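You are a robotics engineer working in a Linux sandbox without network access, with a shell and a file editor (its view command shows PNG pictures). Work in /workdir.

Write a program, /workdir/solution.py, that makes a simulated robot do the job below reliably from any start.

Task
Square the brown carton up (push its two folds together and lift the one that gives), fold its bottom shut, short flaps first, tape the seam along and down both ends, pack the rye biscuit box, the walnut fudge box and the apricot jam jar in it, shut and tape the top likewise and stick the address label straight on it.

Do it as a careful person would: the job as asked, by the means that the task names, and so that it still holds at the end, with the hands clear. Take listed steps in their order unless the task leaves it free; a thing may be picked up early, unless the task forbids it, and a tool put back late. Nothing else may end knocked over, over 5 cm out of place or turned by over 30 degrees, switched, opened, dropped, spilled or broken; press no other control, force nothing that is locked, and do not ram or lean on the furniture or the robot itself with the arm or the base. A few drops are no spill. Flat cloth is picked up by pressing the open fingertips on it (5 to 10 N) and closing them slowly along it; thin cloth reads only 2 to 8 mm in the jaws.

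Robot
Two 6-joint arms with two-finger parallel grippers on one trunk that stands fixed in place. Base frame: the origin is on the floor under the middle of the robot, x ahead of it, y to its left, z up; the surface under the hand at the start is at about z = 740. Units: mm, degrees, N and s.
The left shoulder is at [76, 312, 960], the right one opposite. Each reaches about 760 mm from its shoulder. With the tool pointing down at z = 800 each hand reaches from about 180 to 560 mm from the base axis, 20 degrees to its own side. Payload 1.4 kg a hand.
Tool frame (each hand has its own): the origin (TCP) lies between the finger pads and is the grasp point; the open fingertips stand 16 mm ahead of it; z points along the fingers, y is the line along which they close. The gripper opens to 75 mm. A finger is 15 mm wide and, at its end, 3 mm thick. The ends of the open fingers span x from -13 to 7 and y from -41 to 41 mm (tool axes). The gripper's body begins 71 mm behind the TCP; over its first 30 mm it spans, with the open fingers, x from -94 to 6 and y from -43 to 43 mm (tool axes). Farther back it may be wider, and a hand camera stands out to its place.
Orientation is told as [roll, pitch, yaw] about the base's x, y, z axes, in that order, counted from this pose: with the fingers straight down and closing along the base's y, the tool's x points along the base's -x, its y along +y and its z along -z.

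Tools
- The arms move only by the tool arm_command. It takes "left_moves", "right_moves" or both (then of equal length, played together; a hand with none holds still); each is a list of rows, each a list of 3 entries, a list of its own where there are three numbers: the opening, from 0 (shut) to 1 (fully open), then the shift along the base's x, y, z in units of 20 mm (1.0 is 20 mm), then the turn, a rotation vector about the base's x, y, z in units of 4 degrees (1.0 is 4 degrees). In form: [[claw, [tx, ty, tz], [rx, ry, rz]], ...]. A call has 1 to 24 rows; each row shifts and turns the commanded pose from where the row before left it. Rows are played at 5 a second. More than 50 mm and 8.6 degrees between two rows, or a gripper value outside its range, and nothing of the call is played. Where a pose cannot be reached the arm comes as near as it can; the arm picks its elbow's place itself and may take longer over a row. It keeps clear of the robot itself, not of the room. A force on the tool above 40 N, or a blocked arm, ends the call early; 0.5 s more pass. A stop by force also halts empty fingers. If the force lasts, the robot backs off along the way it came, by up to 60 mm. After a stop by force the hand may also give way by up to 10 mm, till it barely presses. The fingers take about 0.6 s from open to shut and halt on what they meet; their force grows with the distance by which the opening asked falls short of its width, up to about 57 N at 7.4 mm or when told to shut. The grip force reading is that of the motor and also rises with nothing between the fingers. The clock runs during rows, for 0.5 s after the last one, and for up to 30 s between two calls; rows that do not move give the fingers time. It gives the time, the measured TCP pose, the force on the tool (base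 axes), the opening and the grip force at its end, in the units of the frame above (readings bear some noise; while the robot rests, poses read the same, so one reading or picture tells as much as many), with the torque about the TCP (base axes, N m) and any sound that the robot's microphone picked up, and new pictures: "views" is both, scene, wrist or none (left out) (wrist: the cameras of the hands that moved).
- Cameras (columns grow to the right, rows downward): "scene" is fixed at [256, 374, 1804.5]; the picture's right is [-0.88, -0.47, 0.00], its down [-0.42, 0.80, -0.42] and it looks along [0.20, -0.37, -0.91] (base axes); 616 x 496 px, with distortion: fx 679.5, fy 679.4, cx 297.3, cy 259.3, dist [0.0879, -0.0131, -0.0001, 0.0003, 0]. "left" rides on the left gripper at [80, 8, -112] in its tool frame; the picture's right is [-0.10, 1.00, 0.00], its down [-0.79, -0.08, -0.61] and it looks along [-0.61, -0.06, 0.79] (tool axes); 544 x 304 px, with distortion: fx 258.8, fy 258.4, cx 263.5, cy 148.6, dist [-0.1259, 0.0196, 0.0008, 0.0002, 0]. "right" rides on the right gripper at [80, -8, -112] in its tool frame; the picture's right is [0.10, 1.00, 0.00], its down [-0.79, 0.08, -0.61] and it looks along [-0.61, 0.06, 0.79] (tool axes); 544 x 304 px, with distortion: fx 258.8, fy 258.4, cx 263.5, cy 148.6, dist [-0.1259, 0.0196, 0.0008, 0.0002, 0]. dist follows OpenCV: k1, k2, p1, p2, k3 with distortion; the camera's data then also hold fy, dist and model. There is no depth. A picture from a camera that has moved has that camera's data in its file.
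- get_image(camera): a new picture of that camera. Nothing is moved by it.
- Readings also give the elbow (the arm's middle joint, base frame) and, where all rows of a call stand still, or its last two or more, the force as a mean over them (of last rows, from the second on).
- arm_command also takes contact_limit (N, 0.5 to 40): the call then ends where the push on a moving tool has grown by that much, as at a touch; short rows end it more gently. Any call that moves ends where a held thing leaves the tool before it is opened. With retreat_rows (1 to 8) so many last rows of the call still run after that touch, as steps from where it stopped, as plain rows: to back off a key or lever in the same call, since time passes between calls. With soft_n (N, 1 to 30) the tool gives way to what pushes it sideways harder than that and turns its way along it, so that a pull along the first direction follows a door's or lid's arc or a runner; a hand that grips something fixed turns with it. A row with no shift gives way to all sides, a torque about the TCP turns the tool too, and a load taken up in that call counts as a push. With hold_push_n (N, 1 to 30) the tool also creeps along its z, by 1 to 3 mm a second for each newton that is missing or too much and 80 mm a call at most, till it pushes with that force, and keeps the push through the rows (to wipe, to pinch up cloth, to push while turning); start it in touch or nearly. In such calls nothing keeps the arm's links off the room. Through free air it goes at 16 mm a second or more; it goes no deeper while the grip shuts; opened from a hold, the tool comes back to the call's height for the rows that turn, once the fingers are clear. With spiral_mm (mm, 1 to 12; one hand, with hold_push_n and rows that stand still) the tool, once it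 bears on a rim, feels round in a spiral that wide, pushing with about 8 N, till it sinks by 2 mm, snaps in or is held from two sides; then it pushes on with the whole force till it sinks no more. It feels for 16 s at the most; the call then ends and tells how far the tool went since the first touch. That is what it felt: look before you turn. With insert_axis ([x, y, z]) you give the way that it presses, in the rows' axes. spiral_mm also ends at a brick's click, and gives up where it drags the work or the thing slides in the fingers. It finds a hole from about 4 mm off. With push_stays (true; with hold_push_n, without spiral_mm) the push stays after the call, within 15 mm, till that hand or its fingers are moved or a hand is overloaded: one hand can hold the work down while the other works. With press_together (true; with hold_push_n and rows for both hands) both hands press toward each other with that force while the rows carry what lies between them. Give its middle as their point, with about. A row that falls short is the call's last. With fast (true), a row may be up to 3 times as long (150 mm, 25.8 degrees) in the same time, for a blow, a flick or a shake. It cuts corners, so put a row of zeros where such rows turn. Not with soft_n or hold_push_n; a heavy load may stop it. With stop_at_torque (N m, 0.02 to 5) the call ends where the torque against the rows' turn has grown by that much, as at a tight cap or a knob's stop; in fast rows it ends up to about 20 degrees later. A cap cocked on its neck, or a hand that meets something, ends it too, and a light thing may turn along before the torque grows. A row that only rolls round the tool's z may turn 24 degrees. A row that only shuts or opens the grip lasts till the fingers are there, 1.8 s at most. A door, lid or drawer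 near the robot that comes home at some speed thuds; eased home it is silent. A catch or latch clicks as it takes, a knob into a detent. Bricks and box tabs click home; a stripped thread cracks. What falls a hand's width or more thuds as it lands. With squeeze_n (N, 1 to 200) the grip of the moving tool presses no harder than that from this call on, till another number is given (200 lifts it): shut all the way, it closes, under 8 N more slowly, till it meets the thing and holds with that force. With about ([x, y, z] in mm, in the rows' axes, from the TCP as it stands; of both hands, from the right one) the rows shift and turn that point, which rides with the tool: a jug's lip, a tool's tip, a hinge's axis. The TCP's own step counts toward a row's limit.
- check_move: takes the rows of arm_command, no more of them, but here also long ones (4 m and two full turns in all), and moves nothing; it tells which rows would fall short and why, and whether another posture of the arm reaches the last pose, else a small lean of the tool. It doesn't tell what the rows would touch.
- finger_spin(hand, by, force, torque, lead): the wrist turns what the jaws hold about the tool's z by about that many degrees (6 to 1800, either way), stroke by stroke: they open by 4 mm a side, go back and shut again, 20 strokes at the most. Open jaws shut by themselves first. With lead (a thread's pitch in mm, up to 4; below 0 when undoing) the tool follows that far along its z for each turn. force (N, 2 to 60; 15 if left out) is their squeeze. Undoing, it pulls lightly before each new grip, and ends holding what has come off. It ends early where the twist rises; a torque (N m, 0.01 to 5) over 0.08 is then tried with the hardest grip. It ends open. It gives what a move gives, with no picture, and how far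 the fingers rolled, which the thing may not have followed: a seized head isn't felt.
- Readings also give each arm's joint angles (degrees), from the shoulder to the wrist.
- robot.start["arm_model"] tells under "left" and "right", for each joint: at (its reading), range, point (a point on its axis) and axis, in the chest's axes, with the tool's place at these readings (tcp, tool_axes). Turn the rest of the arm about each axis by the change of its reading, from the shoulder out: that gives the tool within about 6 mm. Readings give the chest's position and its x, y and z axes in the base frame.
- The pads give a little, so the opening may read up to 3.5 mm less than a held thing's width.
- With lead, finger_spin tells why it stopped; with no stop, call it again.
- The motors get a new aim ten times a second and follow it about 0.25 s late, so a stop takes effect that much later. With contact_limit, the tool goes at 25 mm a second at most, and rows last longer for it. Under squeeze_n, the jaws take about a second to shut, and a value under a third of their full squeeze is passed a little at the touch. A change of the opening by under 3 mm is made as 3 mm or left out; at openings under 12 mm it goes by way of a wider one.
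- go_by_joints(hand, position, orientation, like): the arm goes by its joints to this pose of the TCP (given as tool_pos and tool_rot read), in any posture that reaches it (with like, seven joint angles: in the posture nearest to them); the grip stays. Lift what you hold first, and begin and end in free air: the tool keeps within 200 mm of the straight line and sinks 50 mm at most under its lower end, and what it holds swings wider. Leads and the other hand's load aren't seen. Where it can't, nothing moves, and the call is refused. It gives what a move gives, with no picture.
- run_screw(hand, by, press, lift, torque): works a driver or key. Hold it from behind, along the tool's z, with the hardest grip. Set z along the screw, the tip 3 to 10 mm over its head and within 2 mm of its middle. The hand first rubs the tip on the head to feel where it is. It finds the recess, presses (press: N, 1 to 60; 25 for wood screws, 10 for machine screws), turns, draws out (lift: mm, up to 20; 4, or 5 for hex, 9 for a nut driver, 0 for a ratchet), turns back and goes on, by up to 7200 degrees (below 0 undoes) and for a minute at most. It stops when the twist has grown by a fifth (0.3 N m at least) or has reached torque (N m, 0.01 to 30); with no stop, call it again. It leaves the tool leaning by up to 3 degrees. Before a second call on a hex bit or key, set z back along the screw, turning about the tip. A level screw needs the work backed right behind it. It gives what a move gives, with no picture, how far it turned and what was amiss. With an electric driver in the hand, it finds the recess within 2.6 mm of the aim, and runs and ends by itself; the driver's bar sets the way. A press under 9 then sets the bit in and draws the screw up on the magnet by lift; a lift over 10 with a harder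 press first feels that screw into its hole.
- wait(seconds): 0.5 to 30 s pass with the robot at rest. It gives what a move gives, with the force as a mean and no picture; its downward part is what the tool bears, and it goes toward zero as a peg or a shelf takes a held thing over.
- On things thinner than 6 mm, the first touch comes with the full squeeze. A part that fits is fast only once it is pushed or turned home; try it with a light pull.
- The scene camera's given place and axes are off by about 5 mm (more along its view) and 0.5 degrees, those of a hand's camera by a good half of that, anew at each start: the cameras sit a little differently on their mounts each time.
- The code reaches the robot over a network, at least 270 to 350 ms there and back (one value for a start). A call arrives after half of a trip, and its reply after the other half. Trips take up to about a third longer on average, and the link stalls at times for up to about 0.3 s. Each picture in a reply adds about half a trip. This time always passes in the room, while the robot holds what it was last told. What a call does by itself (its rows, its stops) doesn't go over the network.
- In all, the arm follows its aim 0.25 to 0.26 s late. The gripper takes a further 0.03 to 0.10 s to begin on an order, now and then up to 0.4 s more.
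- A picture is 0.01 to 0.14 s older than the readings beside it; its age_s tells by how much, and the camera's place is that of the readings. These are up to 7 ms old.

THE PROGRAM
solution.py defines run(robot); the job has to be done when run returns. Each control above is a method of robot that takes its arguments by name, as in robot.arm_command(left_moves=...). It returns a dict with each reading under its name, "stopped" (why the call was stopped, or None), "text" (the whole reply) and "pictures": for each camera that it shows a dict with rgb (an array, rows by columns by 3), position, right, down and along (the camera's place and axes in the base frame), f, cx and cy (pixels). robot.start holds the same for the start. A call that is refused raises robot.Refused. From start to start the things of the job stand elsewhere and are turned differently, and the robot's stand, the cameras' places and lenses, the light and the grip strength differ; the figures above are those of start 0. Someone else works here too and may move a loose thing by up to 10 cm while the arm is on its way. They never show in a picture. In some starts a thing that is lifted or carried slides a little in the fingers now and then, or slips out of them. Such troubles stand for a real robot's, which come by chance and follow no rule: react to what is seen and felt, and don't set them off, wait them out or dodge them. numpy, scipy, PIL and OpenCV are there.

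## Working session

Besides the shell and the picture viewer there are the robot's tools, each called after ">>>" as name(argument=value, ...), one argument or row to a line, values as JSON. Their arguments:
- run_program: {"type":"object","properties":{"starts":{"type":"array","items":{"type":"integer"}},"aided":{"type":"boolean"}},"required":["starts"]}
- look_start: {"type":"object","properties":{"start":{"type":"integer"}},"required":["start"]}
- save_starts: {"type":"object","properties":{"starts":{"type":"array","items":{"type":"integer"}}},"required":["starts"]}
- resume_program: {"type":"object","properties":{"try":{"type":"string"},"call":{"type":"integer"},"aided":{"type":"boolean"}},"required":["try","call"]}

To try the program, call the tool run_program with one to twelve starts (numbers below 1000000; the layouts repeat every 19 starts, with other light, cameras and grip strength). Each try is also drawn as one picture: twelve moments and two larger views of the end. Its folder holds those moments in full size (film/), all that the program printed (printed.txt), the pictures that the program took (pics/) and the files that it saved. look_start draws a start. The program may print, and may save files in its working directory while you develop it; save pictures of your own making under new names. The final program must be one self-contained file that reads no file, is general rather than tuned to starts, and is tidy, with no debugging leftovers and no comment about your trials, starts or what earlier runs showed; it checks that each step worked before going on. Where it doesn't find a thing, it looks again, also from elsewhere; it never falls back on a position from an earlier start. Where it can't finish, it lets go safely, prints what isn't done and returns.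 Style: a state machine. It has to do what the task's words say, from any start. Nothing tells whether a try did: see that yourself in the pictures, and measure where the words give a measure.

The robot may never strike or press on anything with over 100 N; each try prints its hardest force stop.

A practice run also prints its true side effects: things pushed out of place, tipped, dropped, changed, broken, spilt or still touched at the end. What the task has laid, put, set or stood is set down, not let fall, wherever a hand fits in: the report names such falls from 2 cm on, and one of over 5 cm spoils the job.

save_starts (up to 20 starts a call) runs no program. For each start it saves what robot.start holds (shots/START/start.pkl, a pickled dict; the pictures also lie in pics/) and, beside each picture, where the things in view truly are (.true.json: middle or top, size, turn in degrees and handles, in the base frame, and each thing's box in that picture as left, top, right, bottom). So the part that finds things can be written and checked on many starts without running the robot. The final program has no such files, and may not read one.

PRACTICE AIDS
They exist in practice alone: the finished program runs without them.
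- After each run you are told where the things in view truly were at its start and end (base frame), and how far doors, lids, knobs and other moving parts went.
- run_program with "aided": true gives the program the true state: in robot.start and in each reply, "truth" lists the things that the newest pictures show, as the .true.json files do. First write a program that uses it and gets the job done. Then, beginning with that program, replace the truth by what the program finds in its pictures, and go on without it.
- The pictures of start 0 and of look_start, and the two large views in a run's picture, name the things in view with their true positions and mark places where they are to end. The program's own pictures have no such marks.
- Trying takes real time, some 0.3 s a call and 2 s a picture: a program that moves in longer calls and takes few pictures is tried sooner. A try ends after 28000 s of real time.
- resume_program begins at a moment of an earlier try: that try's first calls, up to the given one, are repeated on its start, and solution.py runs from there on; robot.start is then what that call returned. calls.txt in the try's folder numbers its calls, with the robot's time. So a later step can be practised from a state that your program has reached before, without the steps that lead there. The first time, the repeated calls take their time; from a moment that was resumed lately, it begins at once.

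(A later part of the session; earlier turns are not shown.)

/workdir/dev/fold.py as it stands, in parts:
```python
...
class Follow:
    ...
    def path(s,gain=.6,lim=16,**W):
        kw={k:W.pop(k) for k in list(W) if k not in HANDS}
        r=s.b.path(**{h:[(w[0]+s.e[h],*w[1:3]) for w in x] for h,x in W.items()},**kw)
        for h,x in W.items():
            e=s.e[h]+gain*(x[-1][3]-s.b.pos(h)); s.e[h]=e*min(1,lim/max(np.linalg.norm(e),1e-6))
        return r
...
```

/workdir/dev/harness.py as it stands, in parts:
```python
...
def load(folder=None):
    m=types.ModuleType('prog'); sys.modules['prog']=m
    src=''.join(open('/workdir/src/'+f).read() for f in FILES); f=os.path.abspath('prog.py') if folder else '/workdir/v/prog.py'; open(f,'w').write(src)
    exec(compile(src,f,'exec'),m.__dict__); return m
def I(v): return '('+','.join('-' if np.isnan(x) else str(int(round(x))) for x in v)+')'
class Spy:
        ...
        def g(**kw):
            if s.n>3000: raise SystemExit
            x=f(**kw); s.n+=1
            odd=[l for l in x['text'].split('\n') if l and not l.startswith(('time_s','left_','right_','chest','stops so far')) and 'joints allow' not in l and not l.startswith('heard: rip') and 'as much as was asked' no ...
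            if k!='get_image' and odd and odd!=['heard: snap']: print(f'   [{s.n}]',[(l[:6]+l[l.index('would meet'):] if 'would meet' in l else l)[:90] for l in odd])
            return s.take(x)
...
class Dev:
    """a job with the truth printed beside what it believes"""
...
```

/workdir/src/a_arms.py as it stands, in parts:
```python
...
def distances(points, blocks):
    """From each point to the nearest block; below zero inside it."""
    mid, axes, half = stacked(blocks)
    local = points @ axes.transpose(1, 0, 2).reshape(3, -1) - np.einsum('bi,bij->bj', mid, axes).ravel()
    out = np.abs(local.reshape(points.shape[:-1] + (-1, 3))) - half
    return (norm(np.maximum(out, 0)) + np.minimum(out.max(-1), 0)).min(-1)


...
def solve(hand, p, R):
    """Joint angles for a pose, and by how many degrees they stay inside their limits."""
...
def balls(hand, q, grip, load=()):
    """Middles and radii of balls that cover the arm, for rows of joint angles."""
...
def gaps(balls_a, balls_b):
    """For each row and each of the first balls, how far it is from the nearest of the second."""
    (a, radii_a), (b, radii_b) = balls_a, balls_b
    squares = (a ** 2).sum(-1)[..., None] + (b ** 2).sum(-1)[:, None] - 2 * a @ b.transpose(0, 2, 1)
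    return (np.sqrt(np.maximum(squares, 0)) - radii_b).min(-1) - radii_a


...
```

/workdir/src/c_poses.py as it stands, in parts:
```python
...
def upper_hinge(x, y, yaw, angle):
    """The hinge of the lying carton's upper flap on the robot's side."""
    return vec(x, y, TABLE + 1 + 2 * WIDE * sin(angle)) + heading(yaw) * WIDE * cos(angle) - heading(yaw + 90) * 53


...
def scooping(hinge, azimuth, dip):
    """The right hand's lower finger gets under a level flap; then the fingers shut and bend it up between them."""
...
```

```bash
cd /workdir; cat > solution.py <<'E'
import sys; sys.path.insert(0,'/workdir/dev')
from harness import *
def run(robot):
    d=Dev(robot,spy=('stand_up','pack')); d.run(until=(('fold_short','top'),),most=90,troubles=1)
E
sed -n 700,1000p src/d_job.py
```

```text
        arms.move(right=rim.on_right(90, force=13), step=6)
        self.set_flaps(90, 90, left, 90)
        return 'hold_flaps'

    def hold_flaps(self):
        """Sets the left hand's open fingers on both long flaps, which frees the right hand."""
        arms, rim = self.arms, self.look_at_carton((6, 6, 3, 3, 3, 3, 8, 2))
        arms.move(left=[rim.holding(z, 0, o) for z, o in ((80, 28), (52, 20))], step=12, learn=.7)
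        arms.move(left=[rim.holding(*step) for step in ((42, 1, 11), (30, 4, 4), (16, 7, 0), (2, 18, 0))], step=6)
        arms.move(right=[rim.on_right(90, 5, 0), rim.on_right(85, 70, 0)], step=12)
        if arms.pose('left').p[2] > rim.holding(10).p[2]:
            raise Trouble('the long flaps do not go down')
        self.set_flaps(90, 90, 89, 89)
        return 'fetch_gun'

    # ------------------------------------------------------------ taping

    def gun_room(self, places):
        """The room that the gun and the hand that turns it have at these places, and the hand's best pitch."""
        blocks = self.world.blocks('gun')
        middles = np.array([roller + GUN_BALLS[:, :3] @ axes.T for roller, axes in map(lying_gun, places)])
        clear = (distances(middles, blocks + [PLATFORM]) - GUN_BALLS[:, 3]).min(1)
        spare, pitch = max((room([{'right': gun_pinch(place, pitch, lift, .7)} for place in places[::3] for lift in (0, 70)],
                                 blocks, enough=12) - abs(pitch) / 10, pitch) for pitch in (0, 15, 30, -15))
        return min(spare, clear[1:].min() + 4), pitch

    def choose_rest(self, home):
        """Where the gun is to lie between its uses, turned so that the hand can take it as taping needs."""
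        blocks = self.world.blocks('gun')

        def merit(place):
            held = [{'right': gun_grip(*lying_gun(place, lift), .7)} for lift in (0, 120)]
            spare = min(room(held, blocks, enough=12), place[0] - self.table_edge() - 30)
            if spare > -5:
                spare = min(spare, self.gun_room(gun_turning(home, place))[0])
            return spare - norm((place - home) / (25, 25, 25))

        best = max((home * (1, 1, 0) + step for step in product((-60, -20, 30), (-70, -20, 20), (45, 65, 85))), key=merit)
        return max([best] + [best + sign * step for step in np.diag((20., 20, 10)) for sign in (1, -1)], key=merit)

    def grip_gun(self, pose_at):
        """Comes down on the handle and takes it with the hardest grip."""
        arms = self.arms
        self.travel('right', pose_at(75))
        arms.move(right=pose_at(40), step=15, learn=.8)
        self.check_there('gun', 'right')
        if arms.move(right=pose_at(0), step=5, contact_limit=14):
            raise Trouble('the fingers came down on the tape gun')
        arms.move(right=pose_at(0), learn=.8)
        arms.move(right=[pose_at(0)._replace(grip=grip) for grip in (.5, .3, 0, 0, 0)], squeeze_n=200)
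        if not 15 < arms.gap('right') < 30:
            raise Trouble('the handle of the tape gun is not in the fingers')

    def lay_gun(self, place):
        """Turns the gun on the table into that place."""
        arms, start = self.arms, self.world['gun']
        way = gun_turning(start, place)
        pitch = self.gun_room(way)[1]
        self.grip_gun(lambda lift: gun_pinch(start, pitch, lift, .7))
        if self.gun_home is None:
            self.gun_home = start
        arms.move(right=[gun_pinch(at, pitch, 18) for at in way], step=10, swing=5, learn=.5)
        arms.move(right=gun_pinch(place, pitch, 2), step=5)
        arms.jaws('right', .7)
        self.world.put('gun', place, 1)
        arms.move(right=gun_pinch(place, pitch, 80, .7), step=15)

    def turn_gun(self):
        place = self.look_for('gun')
        self.gun_rest = self.choose_rest(place)
        self.lay_gun(self.gun_rest)
        return 'spread'

    def return_gun(self):
        off = self.look_for('gun') - self.gun_home
        if norm(off[:2]) < 18 and abs(off[2]) < 12:
            self.tick('put the tape gun back')
            return 'take_label'
        self.tries['returned'] += 1
        if self.tries['returned'] > MOST_FAILURES:
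            return 'take_label'
        self.lay_gun(self.gun_home)
        return 'return_gun'

    def fetch_gun(self):
        arms, place = self.arms, self.look_for('gun')
        if norm(place - self.gun_rest) > 25:
            self.lay_gun(self.gun_rest)
            place = self.look_for('gun')
        self.grip_gun(lambda lift: gun_grip(*lying_gun(place, lift), .7))
        self.world.forget('gun')
        arms.load['right'] = gun_balls()
        arms.move(right=gun_grip(*lying_gun(place, 170)), step=15)
        return 'tape'

    def look_at_roller(self):
        """By how much the roller is off the place that the hand's reading gives, in the gun's axes."""
        view = self.world.shoot('left')
        self.world.loosen(self.end, (3, 3, 1.5, 1, 1, 1, 1, 1))
        self.world.observe(view, [self.end])
        roller, axes = held_gun(self.arms.pose('right'))
        slips = np.array(list(product(range(-14, 31), [0], range(-32, 33))))

        def tape_at(lengths, widths):
            points = slips[:, None] + np.array(list(product(lengths, [-8], widths)))
            return view.share('roll', roller + points @ axes.T)

        lengths, widths = range(-24, 5, 4), range(-22, 23, 4)
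        match = tape_at(lengths, widths) - tape_at(lengths, (-31, -27, 27, 31)) - tape_at((9, 12, 15), widths) / 2
        slip = slips[match.argmax()] if match.max() > .3 else None
        if (slip is None or abs(slip[2]) > 24) and self.tries['failed', 'tape', self.end] < 2:
            raise Trouble('the tape gun has slipped in the fingers')
        return vec(8, 0, 0) if slip is None else slip

    def tape(self):
        """Runs the tape up the far wall, along the seam and down the near wall, and cuts it there."""
        arms, rim, slip = self.arms, self.rim(), np.zeros(3)

        def along(steps, shares=(0, .7, 0), **options):
            arms.move(right=[rim.taping(*step, slip=slip) for step in steps], **options)
            roller, axes = held_gun(arms.pose('right'))
            miss = (rim.at(steps[-1][0], 0, steps[-1][1]) - roller - axes @ slip) @ rim.axes
            arms.trim['right'] = at_most(arms.trim['right'] + rim.way(*miss * shares), 22)

        def unroll(*stretches, **options):
            """Tells whether the tape came off the roll over each of the stretches, in one piece."""
            whole = True
            for steps in stretches:
                arms.heard = ''
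                along(steps, **options)
                whole &= 'rip' in arms.heard and 'snap' not in arms.heard
            return whole

        self.travel('right', rim.taping(-140, 50, 12))
        along([(-137, 28, 12)], (.8, .8, .8), step=10)
        slip, rim = self.look_at_roller(), self.rim()
        along([(-135, -15, 12)], (.7, .7, .7), step=12)
        along([(-128, -58, 12)], (.6, .8, .6), step=8)
        along(TAPE_START[:1], step=4, rest=2)
        along(TAPE_START[1:2], step=4)
        whole = unroll(TAPE_START[2:6], shares=(0, 1, 0), step=5) & unroll(TAPE_START[6:8], step=6)
        if not unroll(TAPE_START[8:], step=8):
            raise Trouble('the tape did not unroll')
        arms.untrim('left')
        arms.move(left=[rim.holding(30), Pose(rim.holding(80).p + rim.way(35, 30, 0)), rim.holding_aside(45)], step=15, learn=.8)
        arms.move(left=[rim.holding_aside(8), rim.holding_aside(3, 16)], step=6)
        whole &= unroll(TAPE_END[:1], TAPE_END[1:2], TAPE_END[2:4], TAPE_END[4:8], TAPE_END[8:], step=7, swing=5)
        arms.heard = ''
        along(TAPE_CUT, step=6, swing=4)
        along([(145, -50, 36)], step=15)
        arms.shift('left', rim.way(0, 70, 60), step=15)
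        self.park('left')
        along([(155, 60, 25)], step=15)
        self.taped = whole and 'snap' in arms.heard
        return 'put_gun_down'

    def set_gun_down(self):
        arms, place = self.arms, self.gun_rest
        if arms.load['right']:
            self.travel('right', gun_grip(*lying_gun(place, 130)))
            arms.move(right=gun_grip(*lying_gun(place, 60)), step=15, learn=.8)
            arms.move(right=gun_grip(*lying_gun(place, -4)), step=5, rest=1, contact_limit=13)
            arms.untrim('right')
            arms.move(right=arms.pose('right')._replace(grip=0))
            arms.jaws('right', .7)
            arms.load['right'] = ()
            arms.move(right=gun_grip(*lying_gun(place, 100), .7), step=15)
        self.world.put('gun', place, 1)

    def put_gun_down(self):
        self.set_gun_down()
        return 'check_seam'

    def regrip_gun(self):
        """Lays the gun down to take it afresh, while the left hand goes on holding the flaps."""
        arms, rim = self.arms, self.rim()
        self.set_gun_down()
        if norm(arms.pose('left').p - rim.holding(2).p) < 25:
            return 'fetch_gun'
        arms.shift('left', Z * 70, step=15)
        return 'check_seam'

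    def check_seam(self):
        """Looks whether the flaps stay shut; if the strip did not come off whole, another one is laid."""
        self.view_carton((8, 8, 3, 3, 1, 1, 8, 8))
        rim, taped, self.taped = self.rim(), self.taped, False
        if min(self.world[self.end][6:]) < 64:
            raise Trouble('the flaps sprang open again')
        self.tries['taped', self.end] += 1
        if not taped and self.tries['taped', self.end] < 3:
            self.set_flaps(90, 90, 90, 90)
            self.travel('left', rim.holding(50))
            self.arms.move(left=[rim.holding(10), rim.holding(2, 18)], step=6)
            return 'fetch_gun'
        self.set_flaps(90, 90, 90, 90)
        self.tick(f'fold and tape the {self.end}')
        return 'turn_over' if self.end == 'bottom' else 'return_gun'

    # ------------------------------------------------------------ turning over and packing

    def swing_over(self, start, end, height):
        """Lifts the carton between two fingertips off its middle, so that it swings a quarter turn, and sets it down.

        start and end are each a rim, the fingertips' place along its seam and their height.
        """
        arms, (rim, s, z), (goal, end_s, end_z) = self.arms, start, end
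        arms.together([rim.between(s, z, 22)], step=15, learn=.9)
        arms.together([rim.between(s, z), rim.between(s, z, 0, 18)], step=5, rest=1)
        arms.together([rim.between(s, height, 0, 18, .45)], step=6, rest=2)
        arms.together([goal.between(end_s + 30 * np.sign(s), height, 0, 18, .45)], step=10)
        arms.together([goal.between(end_s, end_z, 0, 18)], step=6)
        arms.together([goal.between(end_s, end_z), goal.between(end_s, end_z, 25)], step=8)

    def turning_place(self):
        """Where the carton can be turned over, as near as can be to its next place."""
        self.place = self.choose_place('top')
        blocks = self.world.blocks(*CARTONS)

        def merit(shift):
            goal = Rim('top', *(self.place + shift))
            clear = distances(scatter(MODELS['top'](*(self.place + shift), 0, 0, 0, 0, 0)), blocks).min()
            spare = room([goal.between(8, 843, 25), goal.between(-29, 886, 25)], blocks, enough=15)
            return min(spare, clear - 20) - norm(shift) / 8

        return Rim('top', *(self.place + max(product((0, -20, -40), (0, 20, 40, 60, -20), (0,)), key=merit)))

    def leave_upright(self, rim):
        self.arms.together([rim.between(0, 960, 40)], step=20)
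        self.world.forget(*CARTONS)
        self.world.put('top', (*rim.middle[:2], rim.seam, 0, 0, 0, 0, 0), 1)
        return 'place_carton'

    def turn_over(self):
        """Swings the carton onto its far end wall, and from there onto its bottom."""
        rim, goal = self.rim(), self.turning_place()
        for hand, pose in rim.between(45, 940, 40).items():
            self.travel(hand, pose)
        self.check_there(self.end, *HANDS)
        self.swing_over((rim, 45, 860), (goal, -29, 886), 945)
        self.end = 'top'
        self.swing_over((goal, 8, 843), (goal, 0, 838), 900)
        return self.leave_upright(goal)

    def set_upright(self):
        """Swings the carton onto its bottom where it has come to lie on an end wall."""
        goal, (x, y, opening) = self.turning_place(), self.world['carton on end']
        rim = Rim('top', x, y, goal.seam + wrap(opening - goal.seam, 180))
        s = 46 * cos(opening - rim.seam)
        for hand, pose in rim.between(s, 940, 40).items():
            self.travel(hand, pose)
        self.check_there('carton on end', *HANDS)
        self.end = 'top'
        self.swing_over((rim, s, 843), (goal, 0, 838), 900)
        return self.leave_upright(goal)

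    def goods_stance(self, name, places, leans=(0,)):
        """The most room that the left hand can have on one of the goods at these places, and how it stands for it."""
        blocks = self.world.blocks(name)

        def merit(swing, lean):
            azimuth = wrap(places[0][2] + swing)
            steps = [{'left': goods_grip(name, place, swing, lean, lift)} for place in places for lift in (0, 80)]
            return room(steps, blocks, enough=15) - abs(azimuth + 10) / 45 - lean / 15 - (lean * sin(azimuth)) ** 2 / 50

        swings = np.arange(-90, 91, 15) - places[0][2] if name == JAR else (0, 180)
        return max((merit(*stance), *stance) for stance in product(swings, leans))

    def grip_goods(self, name, *stance):
        """Comes down on one of the goods and takes it; gives its place."""
        arms, world, place = self.arms, self.world, self.world[name]
        self.travel('left', goods_grip(name, place, *stance, 80))
        if not self.look(name, (4, 4, 3), self.shots('left', 'scene')):
            self.look_for(name)
            self.travel('left', goods_grip(name, place, *stance, 80))
        off = vec(*(world[name] - place)[:2], 0 if name == JAR else wrap(world[name][2] - place[2], 180))
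        if norm(off) > 15:
            raise Trouble(f'the {name} is not where it was')
        place = place + off
        arms.move(left=goods_grip(name, place, *stance, 45), step=15, learn=.8)
        if arms.move(left=goods_grip(name, place, *stance), step=5, contact_limit=10):
            raise Trouble(f'the fingers came down on the {name}')
        arms.jaws('left', 0, squeeze_n=30)
        self.check_held(name)
        return place

    def check_held(self, name):
        if not -10 < self.arms.gap('left') - GOODS[name][1] < 12:
            raise Trouble(f'the {name} is not in the fingers')

    def shift_goods(self, name, spare):
        """Takes one of the goods just over the table to a free place nearby, where spare(place) is ample."""
        arms, start = self.arms, self.look_for(name)
        blocks = self.world.blocks(name) + [PLATFORM]

        def merit(shift):
            clear = [distances(scatter(MODELS[name](*at)), blocks).min() for at in np.linspace(start, start + shift, 5)]
            least = min(spare(start + shift), clear[-1] - 12, start[0] + shift[0] - self.table_edge() - 20, 15)
            if least > -5:
                least = min(least, self.goods_stance(name, [start + shift])[0] + 6)
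            return least - norm(shift) / 30 - 5 * max(min(clear[0] - 2, 10) - min(clear), 0)
```

>>> run_program(
  starts=[122,124],
  aided=true,
)

```text
start 122: the program ran to its end; ended at 368 s after 148 calls; force stops 0; side effects: none; picture: runs/143_start122/film.png
truly, at the start (base frame, mm): brown carton middle [323.0, 127.0, 742.0], turned -85.0 degrees; rye biscuit box middle [366.0, 346.0, 760.0], turned 100.0 degrees; brown carton inside top [276.0, 123.0, 818.0], turned -85.0 degrees; walnut fudge box middle [228.0, 386.0, 758.0], turned -2.0 degrees; apricot jam jar middle [466.0, 367.0, 765.0], turned -105.0 degrees; address label middle [429.0, -219.0, 815.0], turned -90.0 degrees; brown carton back bottom flap middle [244.0, -30.0, 751.0], turned to 0.0 degrees (shut 90.0, open 0.0); brown carton back wall middle [335.0, -23.0, 751.0], turned to 178.0 degrees (shut 90.0, open 0.0); brown carton front bottom flap middle [232.0, 119.0, 742.0], turned to 0.0 degrees (shut 90.0, open 0.0); brown carton left bottom flap middle [234.0, 145.0, 748.0], turned to 0.0 degrees (shut 90.0, open 0.0); brown carton left wall middle [321.0, 152.0, 748.0], turned to 2.0 degrees (shut 90.0, open 0.0); brown carton back top flap middle [426.0, -15.0, 751.0], turned to 0.0 degrees (shut 90.0, open 0.0); brown carton front top flap middle [414.0, 134.0, 742.0], turned to 0.0 degrees (shut 90.0, open 0.0); brown carton left top flap middle [408.0, 159.0, 748.0], turned to 0.0 degrees (shut 90.0, open 0.0); label feeder middle [459.0, -219.0, 777.0], turned -90.0 degrees; parcel leaflet middle [639.0, 38.0, 873.0], turned -90.0 degrees
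truly, at the end (base frame, mm): brown carton middle [347.0, 137.0, 742.0], turned -98.0 degrees; rye biscuit box middle [364.0, 493.0, 760.0], turned 100.0 degrees; walnut fudge box middle [228.0, 386.0, 758.0], turned -2.0 degrees; apricot jam jar middle [466.0, 367.0, 765.0], turned -105.0 degrees; address label middle [429.0, -219.0, 815.0], turned -90.0 degrees; brown carton back bottom flap middle [257.0, 155.0, 895.0], turned to 0.2 degrees (shut 90.0, open 0.0); brown carton back wall middle [347.0, 142.0, 895.0], turned to 88.3 degrees (shut 90.0, open 0.0); brown carton right bottom flap middle [246.0, 51.0, 819.0], turned to 0.0 degrees (shut 90.0, open 0.0); brown carton left bottom flap middle [275.0, 253.0, 819.0], turned to 0.0 degrees (shut 90.0, open 0.0); brown carton right wall middle [332.0, 39.0, 819.0], turned to 91.7 degrees (shut 90.0, open 0.0); brown carton left wall middle [362.0, 240.0, 819.0], turned to 91.7 degrees (shut 90.0, open 0.0); brown carton front bottom flap middle [256.0, 151.0, 742.0], turned to 0.2 degrees (shut 90.0, open 0.0); brown carton back top flap middle [438.0, 129.0, 895.0], turned to 0.0 degrees (shut 90.0, open 0.0); brown carton right top flap middle [419.0, 26.0, 819.0], turned to -0.0 degrees (shut 90.0, open 0.0); brown carton left top flap middle [448.0, 227.0, 819.0], turned to 1.3 degrees (shut 90.0, open 0.0); brown carton front top flap middle [437.0, 124.0, 742.0], turned to 0.1 degrees (shut 90.0, open 0.0)
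truly, parts that move: brown carton back bottom flap turns from 90 (shut) to 0 (open) degrees: 0 at the start, 0 to 0.2 on the way, 0.2 at the end; brown carton back wall turns from 90 (shut) to 0 (open) degrees: 178 at the start, 45 to 178 on the way, 88.3 at the end; brown carton front bottom flap turns from 90 (shut) to 0 (open) degrees: 0 at the start, 0 to 0.2 on the way, 0.2 at the end; brown carton left bottom flap turns from 90 (shut) to 0 (open) degrees: 0 at the start, 0 to 0 on the way, 0 at the end; brown carton left wall turns from 90 (shut) to 0 (open) degrees: 2 at the start, 2 to 135 on the way, 91.7 at the end; brown carton back top flap turns from 90 (shut) to 0 (open) degrees: 0 at the start, 0 to 0 on the way, 0 at the end; brown carton front top flap turns from 90 (shut) to 0 (open) degrees: 0 at the start, 0 to 0.1 on the way, 0.1 at the end; brown carton left top flap turns from 90 (shut) to 0 (open) degrees: 0 at the start, 0 to 1.9 on the way, 1.3 at the end
66 square;    [116] ['right would meet the other arm; short by 5.0 mm and 2.0 degrees)']
   [118] ['right would meet the other arm; short by 3.0 mm and 1.0 degrees)', 'the right forearm leant on something, up to 7 N']
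   [119] ['the right forearm leant on something, up to 7 N']
stand_up: the flap is not in the fingers
  TROUBLE 120 
121 recover;    [143] ['right would meet the other arm; short by 4.0 mm and 1.0 degrees)']
   [145] ['right would meet the other arm; short by 5.0 mm and 1.0 degrees)', 'the right forearm leant on something, up to 5 N']
stand_up: the flap is not in the fingers
  TROUBLE 147 
todo ['square the carton up', 'fold and tape the bottom', 'pack the rye biscuit box', 'pack the walnut fudge box', 'pack the apricot jam jar', 'fold and tape the top', 'put the tape gun back', 'stick the label on'] 201s cpu 42

start 124: the program ran to its end; ended at 763 s after 335 calls; force stops 0; side effects: none; picture: runs/143_start124/film.png
truly, at the start (base frame, mm): brown carton middle [456.0, 53.0, 742.0], turned -81.0 degrees; rye biscuit box middle [533.0, 267.0, 760.0], turned 78.0 degrees; brown carton inside top [410.0, 46.0, 818.0], turned -81.0 degrees; walnut fudge box middle [399.0, 279.0, 758.0], turned 48.0 degrees; apricot jam jar middle [632.0, 267.0, 765.0], turned -95.0 degrees; address label middle [586.0, -248.0, 815.0], turned -77.0 degrees; brown carton left bottom flap middle [366.0, 65.0, 748.0], turned to 0.0 degrees (shut 90.0, open 0.0); brown carton left wall middle [452.0, 78.0, 748.0], turned to 2.0 degrees (shut 90.0, open 0.0); brown carton front bottom flap middle [366.0, 39.0, 742.0], turned to 0.0 degrees (shut 90.0, open 0.0); brown carton back bottom flap middle [389.0, -109.0, 751.0], turned to 0.0 degrees (shut 90.0, open 0.0); brown carton left top flap middle [539.0, 92.0, 748.0], turned to 0.0 degrees (shut 90.0, open 0.0); brown carton back wall middle [479.0, -95.0, 751.0], turned to 178.0 degrees (shut 90.0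, open 0.0); brown carton front top flap middle [546.0, 68.0, 742.0], turned to 0.0 degrees (shut 90.0, open 0.0); brown carton back top flap middle [570.0, -81.0, 751.0], turned to 0.0 degrees (shut 90.0, open 0.0)
truly, at the end (base frame, mm): rye biscuit box middle [420.0, 64.0, 767.0], turned 153.0 degrees; brown carton inside top [423.0, 15.0, 748.0], turned 152.0 degrees; walnut fudge box middle [391.0, -6.0, 765.0], turned -28.0 degrees; apricot jam jar middle [477.0, -12.0, 772.0], turned -109.0 degrees; address label middle [586.0, -248.0, 815.0], turned -77.0 degrees; brown carton left top flap middle [515.0, -34.0, 882.0], turned to -1.2 degrees (shut 90.0, open 0.0); brown carton back top flap middle [465.0, 87.0, 886.0], turned to -10.0 degrees (shut 90.0, open 0.0); brown carton front top flap middle [384.0, -59.0, 886.0], turned to -10.9 degrees (shut 90.0, open 0.0); brown carton right top flap middle [334.0, 63.0, 882.0], turned to -1.2 degrees (shut 90.0, open 0.0); brown carton left wall middle [514.0, -33.0, 795.0], turned to 91.1 degrees (shut 90.0, open 0.0); brown carton back wall middle [462.0, 82.0, 795.0], turned to 88.9 degrees (shut 90.0, open 0.0); brown carton right wall middle [334.0, 62.0, 795.0], turned to 91.1 degrees (shut 90.0, open 0.0); brown carton left bottom flap middle [481.0, -15.0, 745.0], turned to 89.7 degrees (shut 90.0, open 0.0); brown carton back bottom flap middle [444.0, 48.0, 742.0], turned to 90.0 degrees (shut 90.0, open 0.0); brown carton front bottom flap middle [405.0, -19.0, 742.0], turned to 90.0 degrees (shut 90.0, open 0.0); brown carton right bottom flap middle [368.0, 44.0, 745.0], turned to 89.7 degrees (shut 90.0, open 0.0)
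truly, parts that move: brown carton left bottom flap turns from 90 (shut) to 0 (open) degrees: 0 at the start, 0 to 110.2 on the way, 89.7 at the end; brown carton left wall turns from 90 (shut) to 0 (open) degrees: 2 at the start, 2 to 135 on the way, 91.1 at the end; brown carton front bottom flap turns from 90 (shut) to 0 (open) degrees: 0 at the start, -9.5 to 90.4 on the way, 90 at the end; brown carton back bottom flap turns from 90 (shut) to 0 (open) degrees: 0 at the start, -35.9 to 90.9 on the way, 90 at the end; brown carton left top flap turns from 90 (shut) to 0 (open) degrees: 0 at the start, -1.8 to 3.3 on the way, -1.2 at the end; brown carton back wall turns from 90 (shut) to 0 (open) degrees: 178 at the start, 45 to 178 on the way, 88.9 at the end; brown carton front top flap turns from 90 (shut) to 0 (open) degrees: 0 at the start, -11 to 5 on the way, -10.9 at the end; brown carton back top flap turns from 90 (shut) to 0 (open) degrees: 0 at the start, -10.1 to 10.6 on the way, -10 at the end
35 square; todo ['fold and tape the top', 'put the tape gun back', 'stick the label on'] 435s cpu 34
```

```bash
cd /workdir; grep -n "overbend\|stand_up\|look lying" runs/143_start122/log.txt | cut -c1-200 | head -40; grep -n "BODY\|PLATFORM\|STRETCHED\|FOLDED" src/a_arms.py | head; sed -n 118,194p src/a_arms.py; grep -n "pack\|pick_goods" runs/143_start124/log.txt | cut -c1-200 | head -40
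```

```text
60: [95] look lying c 0.60 true(353,191,-96,-,-) err(0,-1,0,-,-) s135/197 l26/80 r56/83
61:96 overbend t239 |l (369,306,765) e(0,-2,-1) F(-2,-1,0) g0 |r (326,-46,863) e(0,0,-1) F(-2,-1,0) g44 
62:97 overbend t241 |r (326,-46,819) e(-1,-1,-1) F(0,-1,1) g44 
63:99 overbend t248 |l (368,303,768) e(2,6,-7) F(0,2,-2) g0 |r (340,102,907) e(-1,1,4) F(-3,-4,3) g44 
64:100 overbend t250 |r (342,109,905) e(0,8,11) F(0,-2,9) g44 
65:101 overbend t252 |l (362,244,769) e(1,5,-6) F(3,3,-4) g0 |r (333,46,907) e(-2,5,4) F(2,1,5) g44 
66:102 overbend t254 |r (334,65,903) e(-3,0,10) F(0,-7,17) g45 
67:103 overbend t257 |l (369,313,841) e(-1,-2,-3) F(2,1,-1) g0 
68:104 overbend t260 |l (268,519,951) e(-2,-1,-4) F(0,0,-2) g75 
69:105 overbend t264 |r (345,139,860) e(1,4,8) F(-2,-6,9) g44 
70:107 overbend t278 |r (334,29,959) e(0,0,-4) F(-2,-1,-1) g44 
71:108 stand_up t282 |r (232,89,958) e(-2,1,-2) F(1,0,1) g75  ## at(54,1,742) tilt0 {'back wall': 88, 'left wall': 92, 'right wall': 92} up(-3,47,76)
72: [111] look lying c 0.47 true(347,137,-98,92,0) err(1,0,-1,0,0) s53/121 r118/248
73:112 stand_up t286 |r (212,160,963) e(-2,0,-1) F(0,3,1) g64  ## at(103,64,742) tilt0 {'back wall': 88, 'left wall': 92, 'right wall': 92} up(44,-17,76)
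74:116 stand_up t290 |r (213,161,949) e(0,0,0) F(0,-6,0) g64  ## at(103,64,742) tilt0 {'back wall': 88, 'left wall': 92, 'right wall': 92} up(44,-17,76)
75:119 stand_up t293 |r (260,145,921) e(3,0,-5) F(0,-3,-2) g0  ## at(103,64,742) tilt0 {'back wall': 88, 'left wall': 92, 'right wall': 92} up(44,-17,76)
85: [133] look lying c NO true(347,137,-98,-,-) err(1,0,-1,-,-) s42/214 l0/81 r1/108 l0/110 r24/109 s14/242
86: [133] look lying c 0.57 true(347,137,-98,-,-) err(1,1,-1,-,-) s67/171 l7/106 r69/200 l9/115 r62/199 s10/164
87: [133] look lying c 0.57 true(347,137,-98,-,-) err(1,0,0,-,-) s141/261 l44/81 r115/184
89:135 stand_up t356 |r (259,69,962) e(0,3,-1) F(0,2,1) g75 
90: [138] look lying c 0.54 true(347,137,-98,92,0) err(0,0,0,0,0) s64/151 r132/218
91:139 stand_up t361 |r (214,160,963) e(1,2,-2) F(-1,-7,-1) g64  ## at(103,64,742) tilt0 {'back wall': 88, 'left wall': 92, 'right wall': 92}
92:143 stand_up t364 |r (214,158,948) e(0,0,0) F(0,3,1) g64  ## at(103,64,742) tilt0 {'back wall': 88, 'left wall': 92, 'right wall': 92}
93:146 stand_up t367 |r (255,145,925) e(1,-2,-3) F(0,5,0) g0  ## at(103,64,742) tilt0 {'back wall': 88, 'left wall': 92, 'right wall': 92}
142:STRETCHED = 32  # with the elbow's angle below this, the joints' friction reads as a great force
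143:FOLDED = 158  # with it above this, the hand comes near its own shoulder
147:PLATFORM = block((-80, 0, 435), (450, 860, 870))
149:BODY = [block((-67, 0, 440), (476, 860, 880)), block((-60, 0, 1300), (150, 150, 900))]
266:            stretch = 1.5 * (min(angles[2] for angles in q) - STRETCHED)
267:            least = min(least, 2 * min(spare), stretch, (distances(middles, blocks + BODY) - radii).min(),
416:        things = np.minimum(distances(sagged, blocks + BODY), sagged[..., 2] - TABLE) - radii
435:        high[2] = max(FOLDED, *ends[:, 2])


def scatter(blocks):
    """Points all over the blocks' middle planes."""
    grid = np.array(list(product(np.linspace(-1, 1, 7), np.linspace(-1, 1, 5), [0])))
    return np.vstack([b.mid + (grid * b.half) @ b.axes.T for b in blocks])


def distances(points, blocks):
    """From each point to the nearest block; below zero inside it."""
    mid, axes, half = stacked(blocks)
    local = points @ axes.transpose(1, 0, 2).reshape(3, -1) - np.einsum('bi,bij->bj', mid, axes).ravel()
    out = np.abs(local.reshape(points.shape[:-1] + (-1, 3))) - half
    return (norm(np.maximum(out, 0)) + np.minimum(out.max(-1), 0)).min(-1)


# ---------------------------------------------------------------- the arms

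HANDS = ('left', 'right')
SIDE = {'left': 1, 'right': -1}
OTHER = {'left': 'right', 'right': 'left'}
LIMITS = np.array([[-148, 173], [-88, 118], [2, 175], [-88, 88], [2, 178], [-118, 118]], float)
STIFFNESS = vec(300, 280, 300, 15, 14, 11)  # N m per radian
UPPER_ARM, FOREARM, ELBOW_BEND = 264., np.hypot(245, 60), atan2(60, 245)
STRETCHED = 32  # with the elbow's angle below this, the joints' friction reads as a great force
FOLDED = 158  # with it above this, the hand comes near its own shoulder
OPENING = 75.
FINGER_BALLS = 16
LOADED_SAG = 20
PLATFORM = block((-80, 0, 435), (450, 860, 870))
# The robot keeps its arms this far from its platform and mast.
BODY = [block((-67, 0, 440), (476, 860, 880)), block((-60, 0, 1300), (150, 150, 900))]


def solve(hand, p, R):
    """Joint angles for a pose, and by how many degrees they stay inside their limits."""
    side = SIDE[hand]
    wrist = p - 166.3 * R[:, 2] - 44 * R[:, 0] - (60, 300 * side, 960)
    swivel = atan2(wrist[1], wrist[0])
    local = rot(Z, -swivel) @ R
    yaw = atan2(local[1, 2], np.hypot(local[0, 2], local[2, 2]))
    pitch = atan2(-local[2, 2], local[0, 2])
    rest = (rot(Y, pitch) @ rot(Z, yaw)).T @ local
    out, up = norm(wrist[:2]) - 20 - 74 * cos(pitch), wrist[2] + 74 * sin(pitch)
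    span = max(np.hypot(out, up), 20)
    shoulder, elbow = np.degrees(np.arccos(np.clip([
        (UPPER_ARM ** 2 + span ** 2 - FOREARM ** 2) / (2 * UPPER_ARM * span),
        (UPPER_ARM ** 2 + FOREARM ** 2 - span ** 2) / (2 * UPPER_ARM * FOREARM)], -1, 1)))
    lift = 90 - atan2(up, out) - shoulder
    fore = lift + 90 - elbow + ELBOW_BEND
    roll = atan2(rest[2, 1], rest[1, 1])
    q = vec(-side * swivel, lift, 90 + fore - lift, pitch - fore, 90 + side * yaw, -side * roll)
    slack = min((q - LIMITS[:, 0]).min(), (LIMITS[:, 1] - q).min(), .6 * (UPPER_ARM + FOREARM - span))
    return q, slack


def slack(hand, pose):
    return solve(hand, pose.p, pose.R)[1]


def chain(hand, q):
    """For rows of joint angles: the TCP, the tool's axes, and a point and the axis of each joint."""
    side = SIDE[hand]
    q = np.atleast_2d(q) - (0, 0, 90, 0, 90, 0)
    links = (((0, 0, 0), -side * Z), ((20, 0, 0), Y), ((0, 0, 264), Y),
             ((245, 0, 60), Y), ((74, 0, 0), side * Z), ((0, 0, 0), -side * X))
    at, R, points, axes = vec(60, 300 * side, 960), np.tile(np.eye(3), (len(q), 1, 1)), [], []
    for angles, (step, axis) in zip(q.T, links):
        at = at + R @ vec(*step)
        points.append(at)
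        axes.append(R @ axis)
        R = R @ Rotation.from_rotvec(np.radians(angles)[:, None] * axis).as_matrix()
    R = R @ rot(Y, 90)
    return at + R @ vec(44, 0, 166.3), R, np.stack(points, 1), np.stack(axes, 1)


def pose_of(hand, q):
203:283 pack t670 |l (-6,-1,131) e(-1,-1,-6) F(-6,-1,1) g54  ## r(44,41,224,-1) w(153,258,18,77) a(-57,361,25,-66)
204:286 pack t674 |l (-12,17,13) e(0,-4,-4) F(0,0,0) g54  ## r(40,59,112,0) w(153,258,18,77) a(-57,361,25,-66)
205:288 pack t679 |l (-15,33,-67) e(0,-4,0) F(4,0,5) g54  ## r(24,35,33,-2) w(137,220,18,76) a(-74,319,25,-67)
206:290 pack t681 |l (-14,33,-68) e(1,-4,-1) F(0,-1,5) g64  ## r(26,37,27,-2) w(139,218,18,76) a(-73,317,25,-67)
207:292 pack t686 |l (-4,0,134) e(1,-3,-8) F(-1,1,-2) g64  ## r(27,36,27,-3) w(139,218,18,76) a(-73,317,25,-67)
216:304 pack t709 |l (-5,-2,133) e(0,-2,-4) F(-1,0,1) g52  ## r(27,36,27,-3) w(27,-4,222,-1) a(-73,317,25,-67)
217:307 pack t713 |l (-12,-17,11) e(0,-2,-5) F(3,0,-1) g52  ## r(27,36,27,-3) w(23,-19,106,-1) a(-73,317,25,-67)
218:309 pack t718 |l (-14,-30,-66) e(2,-2,1) F(-1,0,8) g52  ## r(27,36,27,-2) w(20,-32,30,0) a(-68,319,25,-66)
219:311 pack t720 |l (-14,-31,-67) e(3,-3,0) F(0,0,5) g62  ## r(27,42,27,1) w(20,-32,25,0) a(-68,320,25,-66)
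220:313 pack t725 |l (-5,-1,134) e(0,-2,-7) F(2,0,-2) g62  ## r(26,42,27,2) w(18,-34,25,0) a(-68,320,25,-66)
229:325 pack t746 |l (-38,-3,122) e(2,-3,-5) F(1,0,-1) g53  ## r(26,42,27,2) w(18,-34,25,0) a(-46,-2,222,-81)
230:328 pack t751 |l (-60,-1,12) e(4,-3,-5) F(1,0,0) g53  ## r(26,42,27,2) w(18,-34,25,0) a(-65,0,112,-81)
231:330 pack t755 |l (-62,0,-69) e(3,-4,-3) F(4,0,6) g53  ## r(26,42,27,1) w(20,-33,25,0) a(-60,2,32,-82)
232:332 pack t758 |l (-62,0,-73) e(3,-3,-6) F(4,0,1) g63  ## r(26,42,27,1) w(20,-33,25,0) a(-60,2,32,-82)
233:334 pack t762 |l (-43,0,124) e(0,-3,-7) F(-1,1,-2) g63  ## r(26,42,27,1) w(19,-33,25,0) a(-60,2,32,-81)
```

```bash
cd /workdir; sed -n 1000,1236p src/d_job.py
```

```text
        shift = max(product(range(-30, 91, 30), range(0, 181, 30), (0,) if name == JAR else (-25, 0, 25)), key=merit)
        _, *stance = self.goods_stance(name, [start, start + shift], (0, 6, 12, 20, 30))
        start = self.grip_goods(name, *stance)
        arms.move(left=[goods_grip(name, at, *stance, 10, 0) for at in (start, start + shift)], step=12, learn=.6)
        self.world.put(name, start + shift, 1)
        arms.move(left=goods_grip(name, start + shift, *stance, 0, 0), step=5)
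        self.check_held(name)
        arms.jaws('left', 1)
        arms.shift('left', Z * 80, step=15)

    def lies_inside(self, name):
        """Whether the colour of one of the goods shows where it belongs in the carton."""
        rim = self.rim()
        self.travel('left', rim.inside(60, 0, 990, 70)._replace(grip=1))
        view = self.world.shoot('left')
        self.world.aim(view)
        s, o = WAYS_IN[name][-1][:2]
        spots = [rim.at(s + along, o + across, -68) for along in range(-20, 31, 4) for across in range(-32, 33, 4)]
        return view.share(COLOURS[name], np.array([spots]))[0] > (.3 if name == JAR else .05)

    def next_goods(self):
        return next((name for name in GOODS if f'pack the {name}' in self.todo), None)

    def pick_goods(self):
        """Lifts the next of the goods, unless it has slipped into the carton."""
        arms, name = self.arms, self.next_goods()
        if name is None:
            return 'fold_short'
        self.park('right')
        if self.tries['lifted', name] and self.lies_inside(name):
            return self.packed(name)
        spare, *stance = self.goods_stance(name, [self.look_for(name)])
        if spare < 0 and self.tries['shifted', name] < 2:
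            self.tries['shifted', name] += 1
            self.shift_goods(name, lambda place: 15)
            return 'pick_goods'
        place = self.grip_goods(name, *stance)
        self.picked_at = hand = goods_grip(name, place, *stance, 0, 0)
        arms.load['left'] = [(*((vec(*place[:2], TABLE + 20) + heading(place[2]) * along - hand.p) @ hand.R), 34)
                             for along in ((0,) if name == JAR else (-35, 0, 35))]
        arms.move(left=goods_grip(name, place, *stance, 90, 0), step=15)
        self.tries['lifted', name] += 1
        return 'pack'

    def pack(self):
        """Sets what the left hand holds down in the carton."""
        arms, name = self.arms, self.next_goods()
        if not arms.load['left']:
            return 'pick_goods'
        way = [self.rim().inside(*step) for step in WAYS_IN[name]]
        self.travel('left', way[0], name, step=25)
        self.check_there('top')
        arms.move(left=way[:-2], step=12, learn=.7)
        if arms.move(left=way[-2:], step=5, contact_limit=16) and arms.pose('left').p[2] > way[-1].p[2] + 50:
            raise Trouble(f'the {name} does not go in')
        self.check_held(name)
        arms.jaws('left', (arms.gap('left') + 10) / OPENING)
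        arms.load['left'] = ()
        arms.move(left=[pose for pose in way[::-1] if pose.p[2] > arms.pose('left').p[2] - 15], step=15)
        return self.packed(name)

    def packed(self, name):
        self.world.forget(name)
        self.tick(f'pack the {name}')
        return 'pick_goods'

    # ------------------------------------------------------------ labelling

    def shows_paper(self, views, sheet):
        spots = sheet.mid + (np.array(list(product((-.7, 0, .7), repeat=3))) * sheet.half) @ sheet.axes.T
        for view in views:
            self.world.aim(view)
        return max(view.share('white', spots[None])[0] for view in views) > .25

    def take_label(self):
        """Pinches the label's free end and peels it off the feeder."""
        arms, world = self.arms, self.world
        self.park('left')
        middle = vec(*world['feeder'][:2], TABLE + 75)
        view = self.view_from('right', middle + (-130, -40, 190), middle)
        if not self.look('feeder', (8, 8, 4), [view, world.shoot('scene')]):
            raise Trouble('the label feeder is not to be seen')
        if not self.shows_paper([view], MODELS['feeder'](*world['feeder'])[1]):
            raise Trouble('there is no label on the feeder')
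        blocks = world.blocks('feeder')
        dip = max(range(25, 56, 5), key=lambda dip: room(
            [{'right': pose} for pose in peeling(*world['feeder'], dip)], blocks, enough=10) - dip / 8)
        self.travel('right', peeling(*world['feeder'], dip)[0])
        self.look('feeder', (3, 3, 1), self.shots('right'))
        shy = max(3 - 3 * self.tries['label missed'], -3)
        way = peeling(*world['feeder'], dip, shy)
        arms.move(right=way[1], step=8, learn=.9)
        arms.move(right=way[2], step=6, learn=.7)
        arms.move(right=way[3:6], step=4, rest=3, squeeze_n=200)
        while arms.gap('right') > 2:
            shy += 5
            way = peeling(*world['feeder'], dip, shy)
            arms.jaws('right', way[4].grip)
            if shy > 18:
                raise Trouble('the fingers catch the feeder')
            arms.move(right=way[4:6], step=4, rest=4)
        arms.move(right=way[6:], step=8)
        arms.load['right'] = [(-3 + 35 * side, 0, 100 - 15 * side, 14) for side in (-1, 0, 1)]
        return 'lay_label'

    def lay_label(self):
        """Lines the label up over the right flap, lays it down from its far end on, and lets go of it."""
        arms, world, rim = self.arms, self.world, self.rim()
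        azimuth, dip, free = rim.seam - 180, 25, 92
        tips = rim.at(-52, LABEL_ASIDE, 16) - heading(azimuth, dip + 9) * free
        self.travel('right', label_pinch(tips + Z * 15, azimuth, dip))
        self.view_from('left', rim.at(-20, 110, 220), rim.at(0, LABEL_ASIDE, 20))
        for _ in range(2):
            arms.move(right=label_pinch(tips, azimuth, dip), step=8, learn=.9)
            hand = arms.pose('right')
            held = hand.p + hand.R @ vec(-3, 0, 16)
            world.put('label', (*(held + heading(azimuth, dip + 9) * free), azimuth, dip + 9), 1)
            world.loosen('top', (3, 3, 1.5, 1, 1, 1, 1, 1))
            views = self.shots('scene', 'left')
            for view in views:
                world.observe(view, ['top'])
            if not (self.look('label', (6, 6, 6, 4, 5), views) or self.shows_paper(views[1:], MODELS['label'](*world['label'])[0])):
                world.forget('label')
                arms.load['right'] = ()
                self.tries['label missed'] += 1
                raise Trouble('the label is not in the fingers')
            rim, (*end, pointing, _) = self.rim(), world['label']
            swing = wrap(rim.seam - 180 - pointing)
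            span = rot(Z, swing) @ (held - end)
            azimuth, tips = azimuth + swing, rim.at(-52, LABEL_ASIDE, 16) + span
        world.forget('label')
        arms.load['right'] = ()
        self.tries['label laid'] += 1
        free, slope = np.hypot(span @ rim.a, span[2]), atan2(span[2], span @ rim.a)
        arms.move(right=label_pinch(tips, azimuth, dip), learn=.7)
        arms.move(right=[label_pinch(rim.at(free * cos(t) - 52, LABEL_ASIDE + span @ rim.d, 2 + free * sin(t)), azimuth, dip)
                         for t in np.linspace(slope, 7, 6)], step=4)
        self.travel('left', rim.on_label(-42, 40))
        arms.move(left=rim.on_label(-42, 12), step=10, learn=.9)
        arms.move(left=rim.dabbing(-42) + rim.dabbing(-24) + rim.dabbing(-6)[:-1], step=12)
        tips = rim.at(free - 53, LABEL_ASIDE + span @ rim.d, 2 + free * sin(7))
        arms.move(right=label_pinch(tips, azimuth, dip, 14), rest=2)
        arms.move(right=[label_pinch(tips + rim.way(*by), azimuth, dip, 14) for by in ((30, 0, 0), (90, -60, 50))], step=6)
        arms.move(left=rim.on_label(-6, 12))
        return 'press_label'

    def press_label(self):
        arms, world, rim = self.arms, self.world, self.rim()
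        for aside in (0, -22, 22):
            arms.move(left=[pose for s in (-42, -24, -6, 12, 29, 45) for pose in rim.dabbing(s, aside)], step=15)
        arms.move(left=rim.on_label(40, 80), step=15)
        self.park('left')
        views = self.view_carton((4, 4, 2, 1, 1, 1, 1, 1))
        rim = self.rim()
        world.put('label', (*rim.at(-52, LABEL_ASIDE, 2.5), rim.seam - 180, 0), 1)
        seen = self.look('label', (8, 6, .5, 4, 2), views)
        *_, pointing, dip = world['label']
        world.forget('label')
        if not seen or abs(dip) > 4:
            raise Trouble('the label does not lie flat')
        if abs(wrap(pointing - rim.seam, 180)) < 6:
            self.tick('stick the label on')
        return 'stop'

    def find_label(self):
        return 'lay_label' if self.arms.load['right'] else 'press_label' if self.tries['label laid'] else 'take_label'

    # ------------------------------------------------------------ when a step has failed

    def draw_back(self, hand):
        """Takes the hand off what it works on; what it carries stays in it."""
        arms = self.arms
        arms.untrim(hand)
        p, R, grip, _ = arms.pose(hand)
        if arms.gap(hand) < 8 and self.failed != 'lay_label':
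            arms.load[hand] = ()
        if norm(p - self.parks[hand].p) > 30 and p[2] < 1020:
            back = 0 if arms.load[hand] else -R[:, 2] * 45
            up = Z * np.clip(1020 - p[2], 0, 180 if arms.load[hand] else 70)
            with suppress(Blocked):
                arms.move(**{hand: Pose(p, R, 0 if arms.load[hand] else min(grip + .2, 1))}, rest=2)
            for to in (p + back, p + back + up):
                with suppress(Blocked):
                    arms.move(**{hand: Pose(to, R)}, step=12)

    def recover(self):
        for hand in ('right',) if self.failed in ('fetch_gun', 'tape', 'regrip_gun') else HANDS:
            self.draw_back(hand)
        if self.failed == 'recover' or self.tries['failed', self.failed, self.end] > MOST_FAILURES:
            return 'stop'
        return RETRY.get(self.failed, self.failed)

    def find_carton(self):
        """Finds out whether the carton is flat, lies open or stands, and where."""
        world = self.world
        known = {name: world[name] for name in CARTONS if name in world.slots}
        last = next((world[name] for name in CARTONS if name in world.things), known.get('lying carton', known['flat carton']))
        self.park(*HANDS)
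        world.forget(*CARTONS)
        upright = (14, 14, 5, 4, 3, 3, 8, 3)
        if TASKS[0] in self.todo:
            guesses = [('flat carton', last[:3], (12, 12, 5))]
            guesses += [('lying carton', (*last[:3], angle, 0), (12, 12, 5, 10, 8)) for angle in (30, 60, 88)]
            if self.failed in ('stand_up', 'place_carton'):
                guesses.append(('bottom', (*self.place, 0, 0, 0, 0, 0), upright))
        elif TASKS[1] not in self.todo and not self.tries['seen', 'top']:
            place = known.get('top', self.place)[:3]
            guesses = [('carton on end', place - heading(place[2] + way) * 42 + Z * way, (14, 14, 5)) for way in (0, 180)]
            guesses.append(('top', (*place, 0, 0, 0, 0, 0), upright) if self.end == 'top'
                           else ('bottom', known['bottom'], (14, 14, 5, 2, 1, 1, 1, 1)))
        else:
            guesses = [(self.end, (*last[:3], *angles), (14, 14, 6, 6, 12, 12, 10, 10)) for angles in (
                (0, 0, 0, -5, -5), (-20, 0, 0, -5, -5), (0, 45, 45, -5, -5), (0, 88, 88, 50, 50), (0, 90, 90, 88, 88))]
        middle, views = vec(430, 30, 800), self.shots('scene')
        world.fixed, fixed = world.fixed + [block(middle, (400, 500, 260))], world.fixed
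        try:
            views += [self.view_from(hand, middle + vec(-90, 190 * SIDE[hand], 300), middle) for hand in HANDS]
            self.park(*HANDS)
        finally:
            world.fixed = fixed
        return self.tell_carton(guesses, views)

    def stop(self):
        """Sets down what the hands hold, and takes them clear."""
        arms, spot = self.arms, self.picked_at
        if arms.load['left']:
            self.travel('left', spot._replace(p=spot.p + Z * 70), self.next_goods())
            arms.move(left=spot, step=5, contact_limit=12)
            arms.jaws('left', 1)
            arms.load['left'] = ()
        if arms.load['right'] and arms.gap('right') > 8:
            self.set_gun_down()
        for hand in HANDS:
            self.draw_back(hand)
        self.park(*HANDS)
        return 'done'
```

```bash
cd /workdir/dev; cat > t1.py <<'E'
from harness import *
P=load()
import re
d=pickle.load(open(sorted(glob.glob('/workdir/runs/143_start122/state_121*'))[0],'rb')); j=d['job']
x,y,yaw,ang,_=j.world['lying carton']; h=P.upper_hinge(x,y,yaw,ang)
print(j.parks['left'].p, j.world['lying carton'])
L=P.balls('left',P.solve('left',*j.parks['left'][:2])[0],1)
for dip in P.SCOOP_DIPS:
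    for pose in P.scooping(h,yaw+90,dip)[:5]:
        q=P.solve('right',*pose[:2])[0]; B=P.balls('right',q,1); g=P.gaps(B,L)[0]; k=g.argmin()
        m=B[0][0]; ax=np.hypot(m[:,0]-60,m[:,1]-300)-B[1]; k2=ax.argmin()
        print(dip,I(pose.p),I(q),round(g.min()),k,I(m[k]),'axis',round(ax.min()),k2,I(m[k2]),'body',round((P.distances(m,P.BODY)-B[1]).min()))
E
timeout 100 python t1.py; grep -h "would meet the other arm" /workdir/runs/14*/printed.txt | sort | uniq -c | head; for f in /workdir/runs/141*/log.txt; do grep "look lying" $f | tail -1 | cut -c1-60; done
```

```text
      1    [118] ['right would meet the other arm; short by 3.0 mm and 1.0 degrees)', 'the right forearm leant on something, up to 7 N']
      1    [145] ['right would meet the other arm; short by 5.0 mm and 1.0 degrees)', 'the right forearm leant on something, up to 5 N']
      1 121 recover;    [143] ['right would meet the other arm; short by 4.0 mm and 1.0 degrees)']
      1 66 square;    [116] ['right would meet the other arm; short by 5.0 mm and 2.0 degrees)']
 [149] look lying c 0.50 true(349,-21,-88,92,0) err(-3,8,2,0
 [109] look lying c 0.52 true(384,84,-101,92,0) err(4,3,0,-1
 [109] look lying c 0.54 true(365,-57,-90,92,0) err(-5,2,1,-
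 [133] look lying c 0.42 true(384,54,-91,90,-4) err(1,0,0,0,
 [120] look lying c 0.52 true(444,100,-99,92,0) err(4,-11,-1
 [81] look lying c 0.51 true(481,-51,-80,92,0) err(9,5,0,-1,
 [81] look lying c 0.54 true(360,23,-110,92,0) err(-7,-4,-1,
 [105] look lying c 0.48 true(461,33,-92,92,0) err(-7,1,1,0,
 [140] look lying c 0.52 true(413,-52,-123,88,-7) err(1,9,1,
 [101] look lying c 0.48 true(354,16,-80,92,0) err(0,2,0,-1,
 [128] look lying c NO true(464,-26,-94,-,-) err(11,3,1,-,-)
 [133] look lying c 0.49 true(362,79,-96,92,0) err(11,-6,-1,Traceback (most recent call last):
  File "/workdir/dev/t1.py", line 4, in <module>
    d=pickle.load(open(sorted(glob.glob('/workdir/runs/143_start122/state_121*'))[0],'rb')); j=d['job']
                       ~~~~~~~~~~~~~~~~~~~~~~~~~~~~~~~~~~~~~~~~~~~~~~~~~~~~~~~~~~^^^
IndexError: list index out of range
```

```bash
cd /workdir/dev; ls ../runs/143_start122/pics | tail -22 | tr '\n' ' '; cat vw.py | head -20
```

```text
155_left.json 155_left.png 157_right.json 157_right.png 164_scene.json 164_scene.png 165_right.json 165_right.png 166_scene.json 166_scene.png 168_scene.json 168_scene.png 169_scene.json 169_scene.png 170_right.json 170_right.png 172_scene.json 172_scene.png 175_scene.json 175_scene.png 176_scene.json 176_scene.png from y1 import *
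import glob
def entries(run):
    """looks of a run with the job as it was at the start of that state"""
    f=f'/workdir/runs/{run}/'; S=sorted((int(os.path.basename(p).split('_')[1]),os.path.getmtime(p),p) for p in glob.glob(f+'state_*.pkl'))
    for e in pickle.load(open(f+'views.pkl','rb')):
        c=[p for n,_,p in S if n<e[0]] or [S[0][2]]
        yield e,c[-1]
def job(p): return pickle.load(open(p,'rb'))['job']
TI={}
def mk(e,run=None): return [View(c,p,{h:Pose(*x) for h,x in r.items()},TI.setdefault((run,c),[])) for c,p,r in e[-1]]
if __name__=='__main__':
    ims=[]
    for a in sys.argv[1:]:
        run,ns=a.split(':'); ns=[int(x) for x in ns.split(',')]; done=set()
        for e,p in entries(run):
            if e[0] in ns and e[0] not in done:
                done.add(e[0]); W=job(p).world
                for v in mk(e,run):
                    if e[1]=='share': W.aim(v); im=v.rgb.copy(); uv=v.project(e[3].reshape(-1,3))
```

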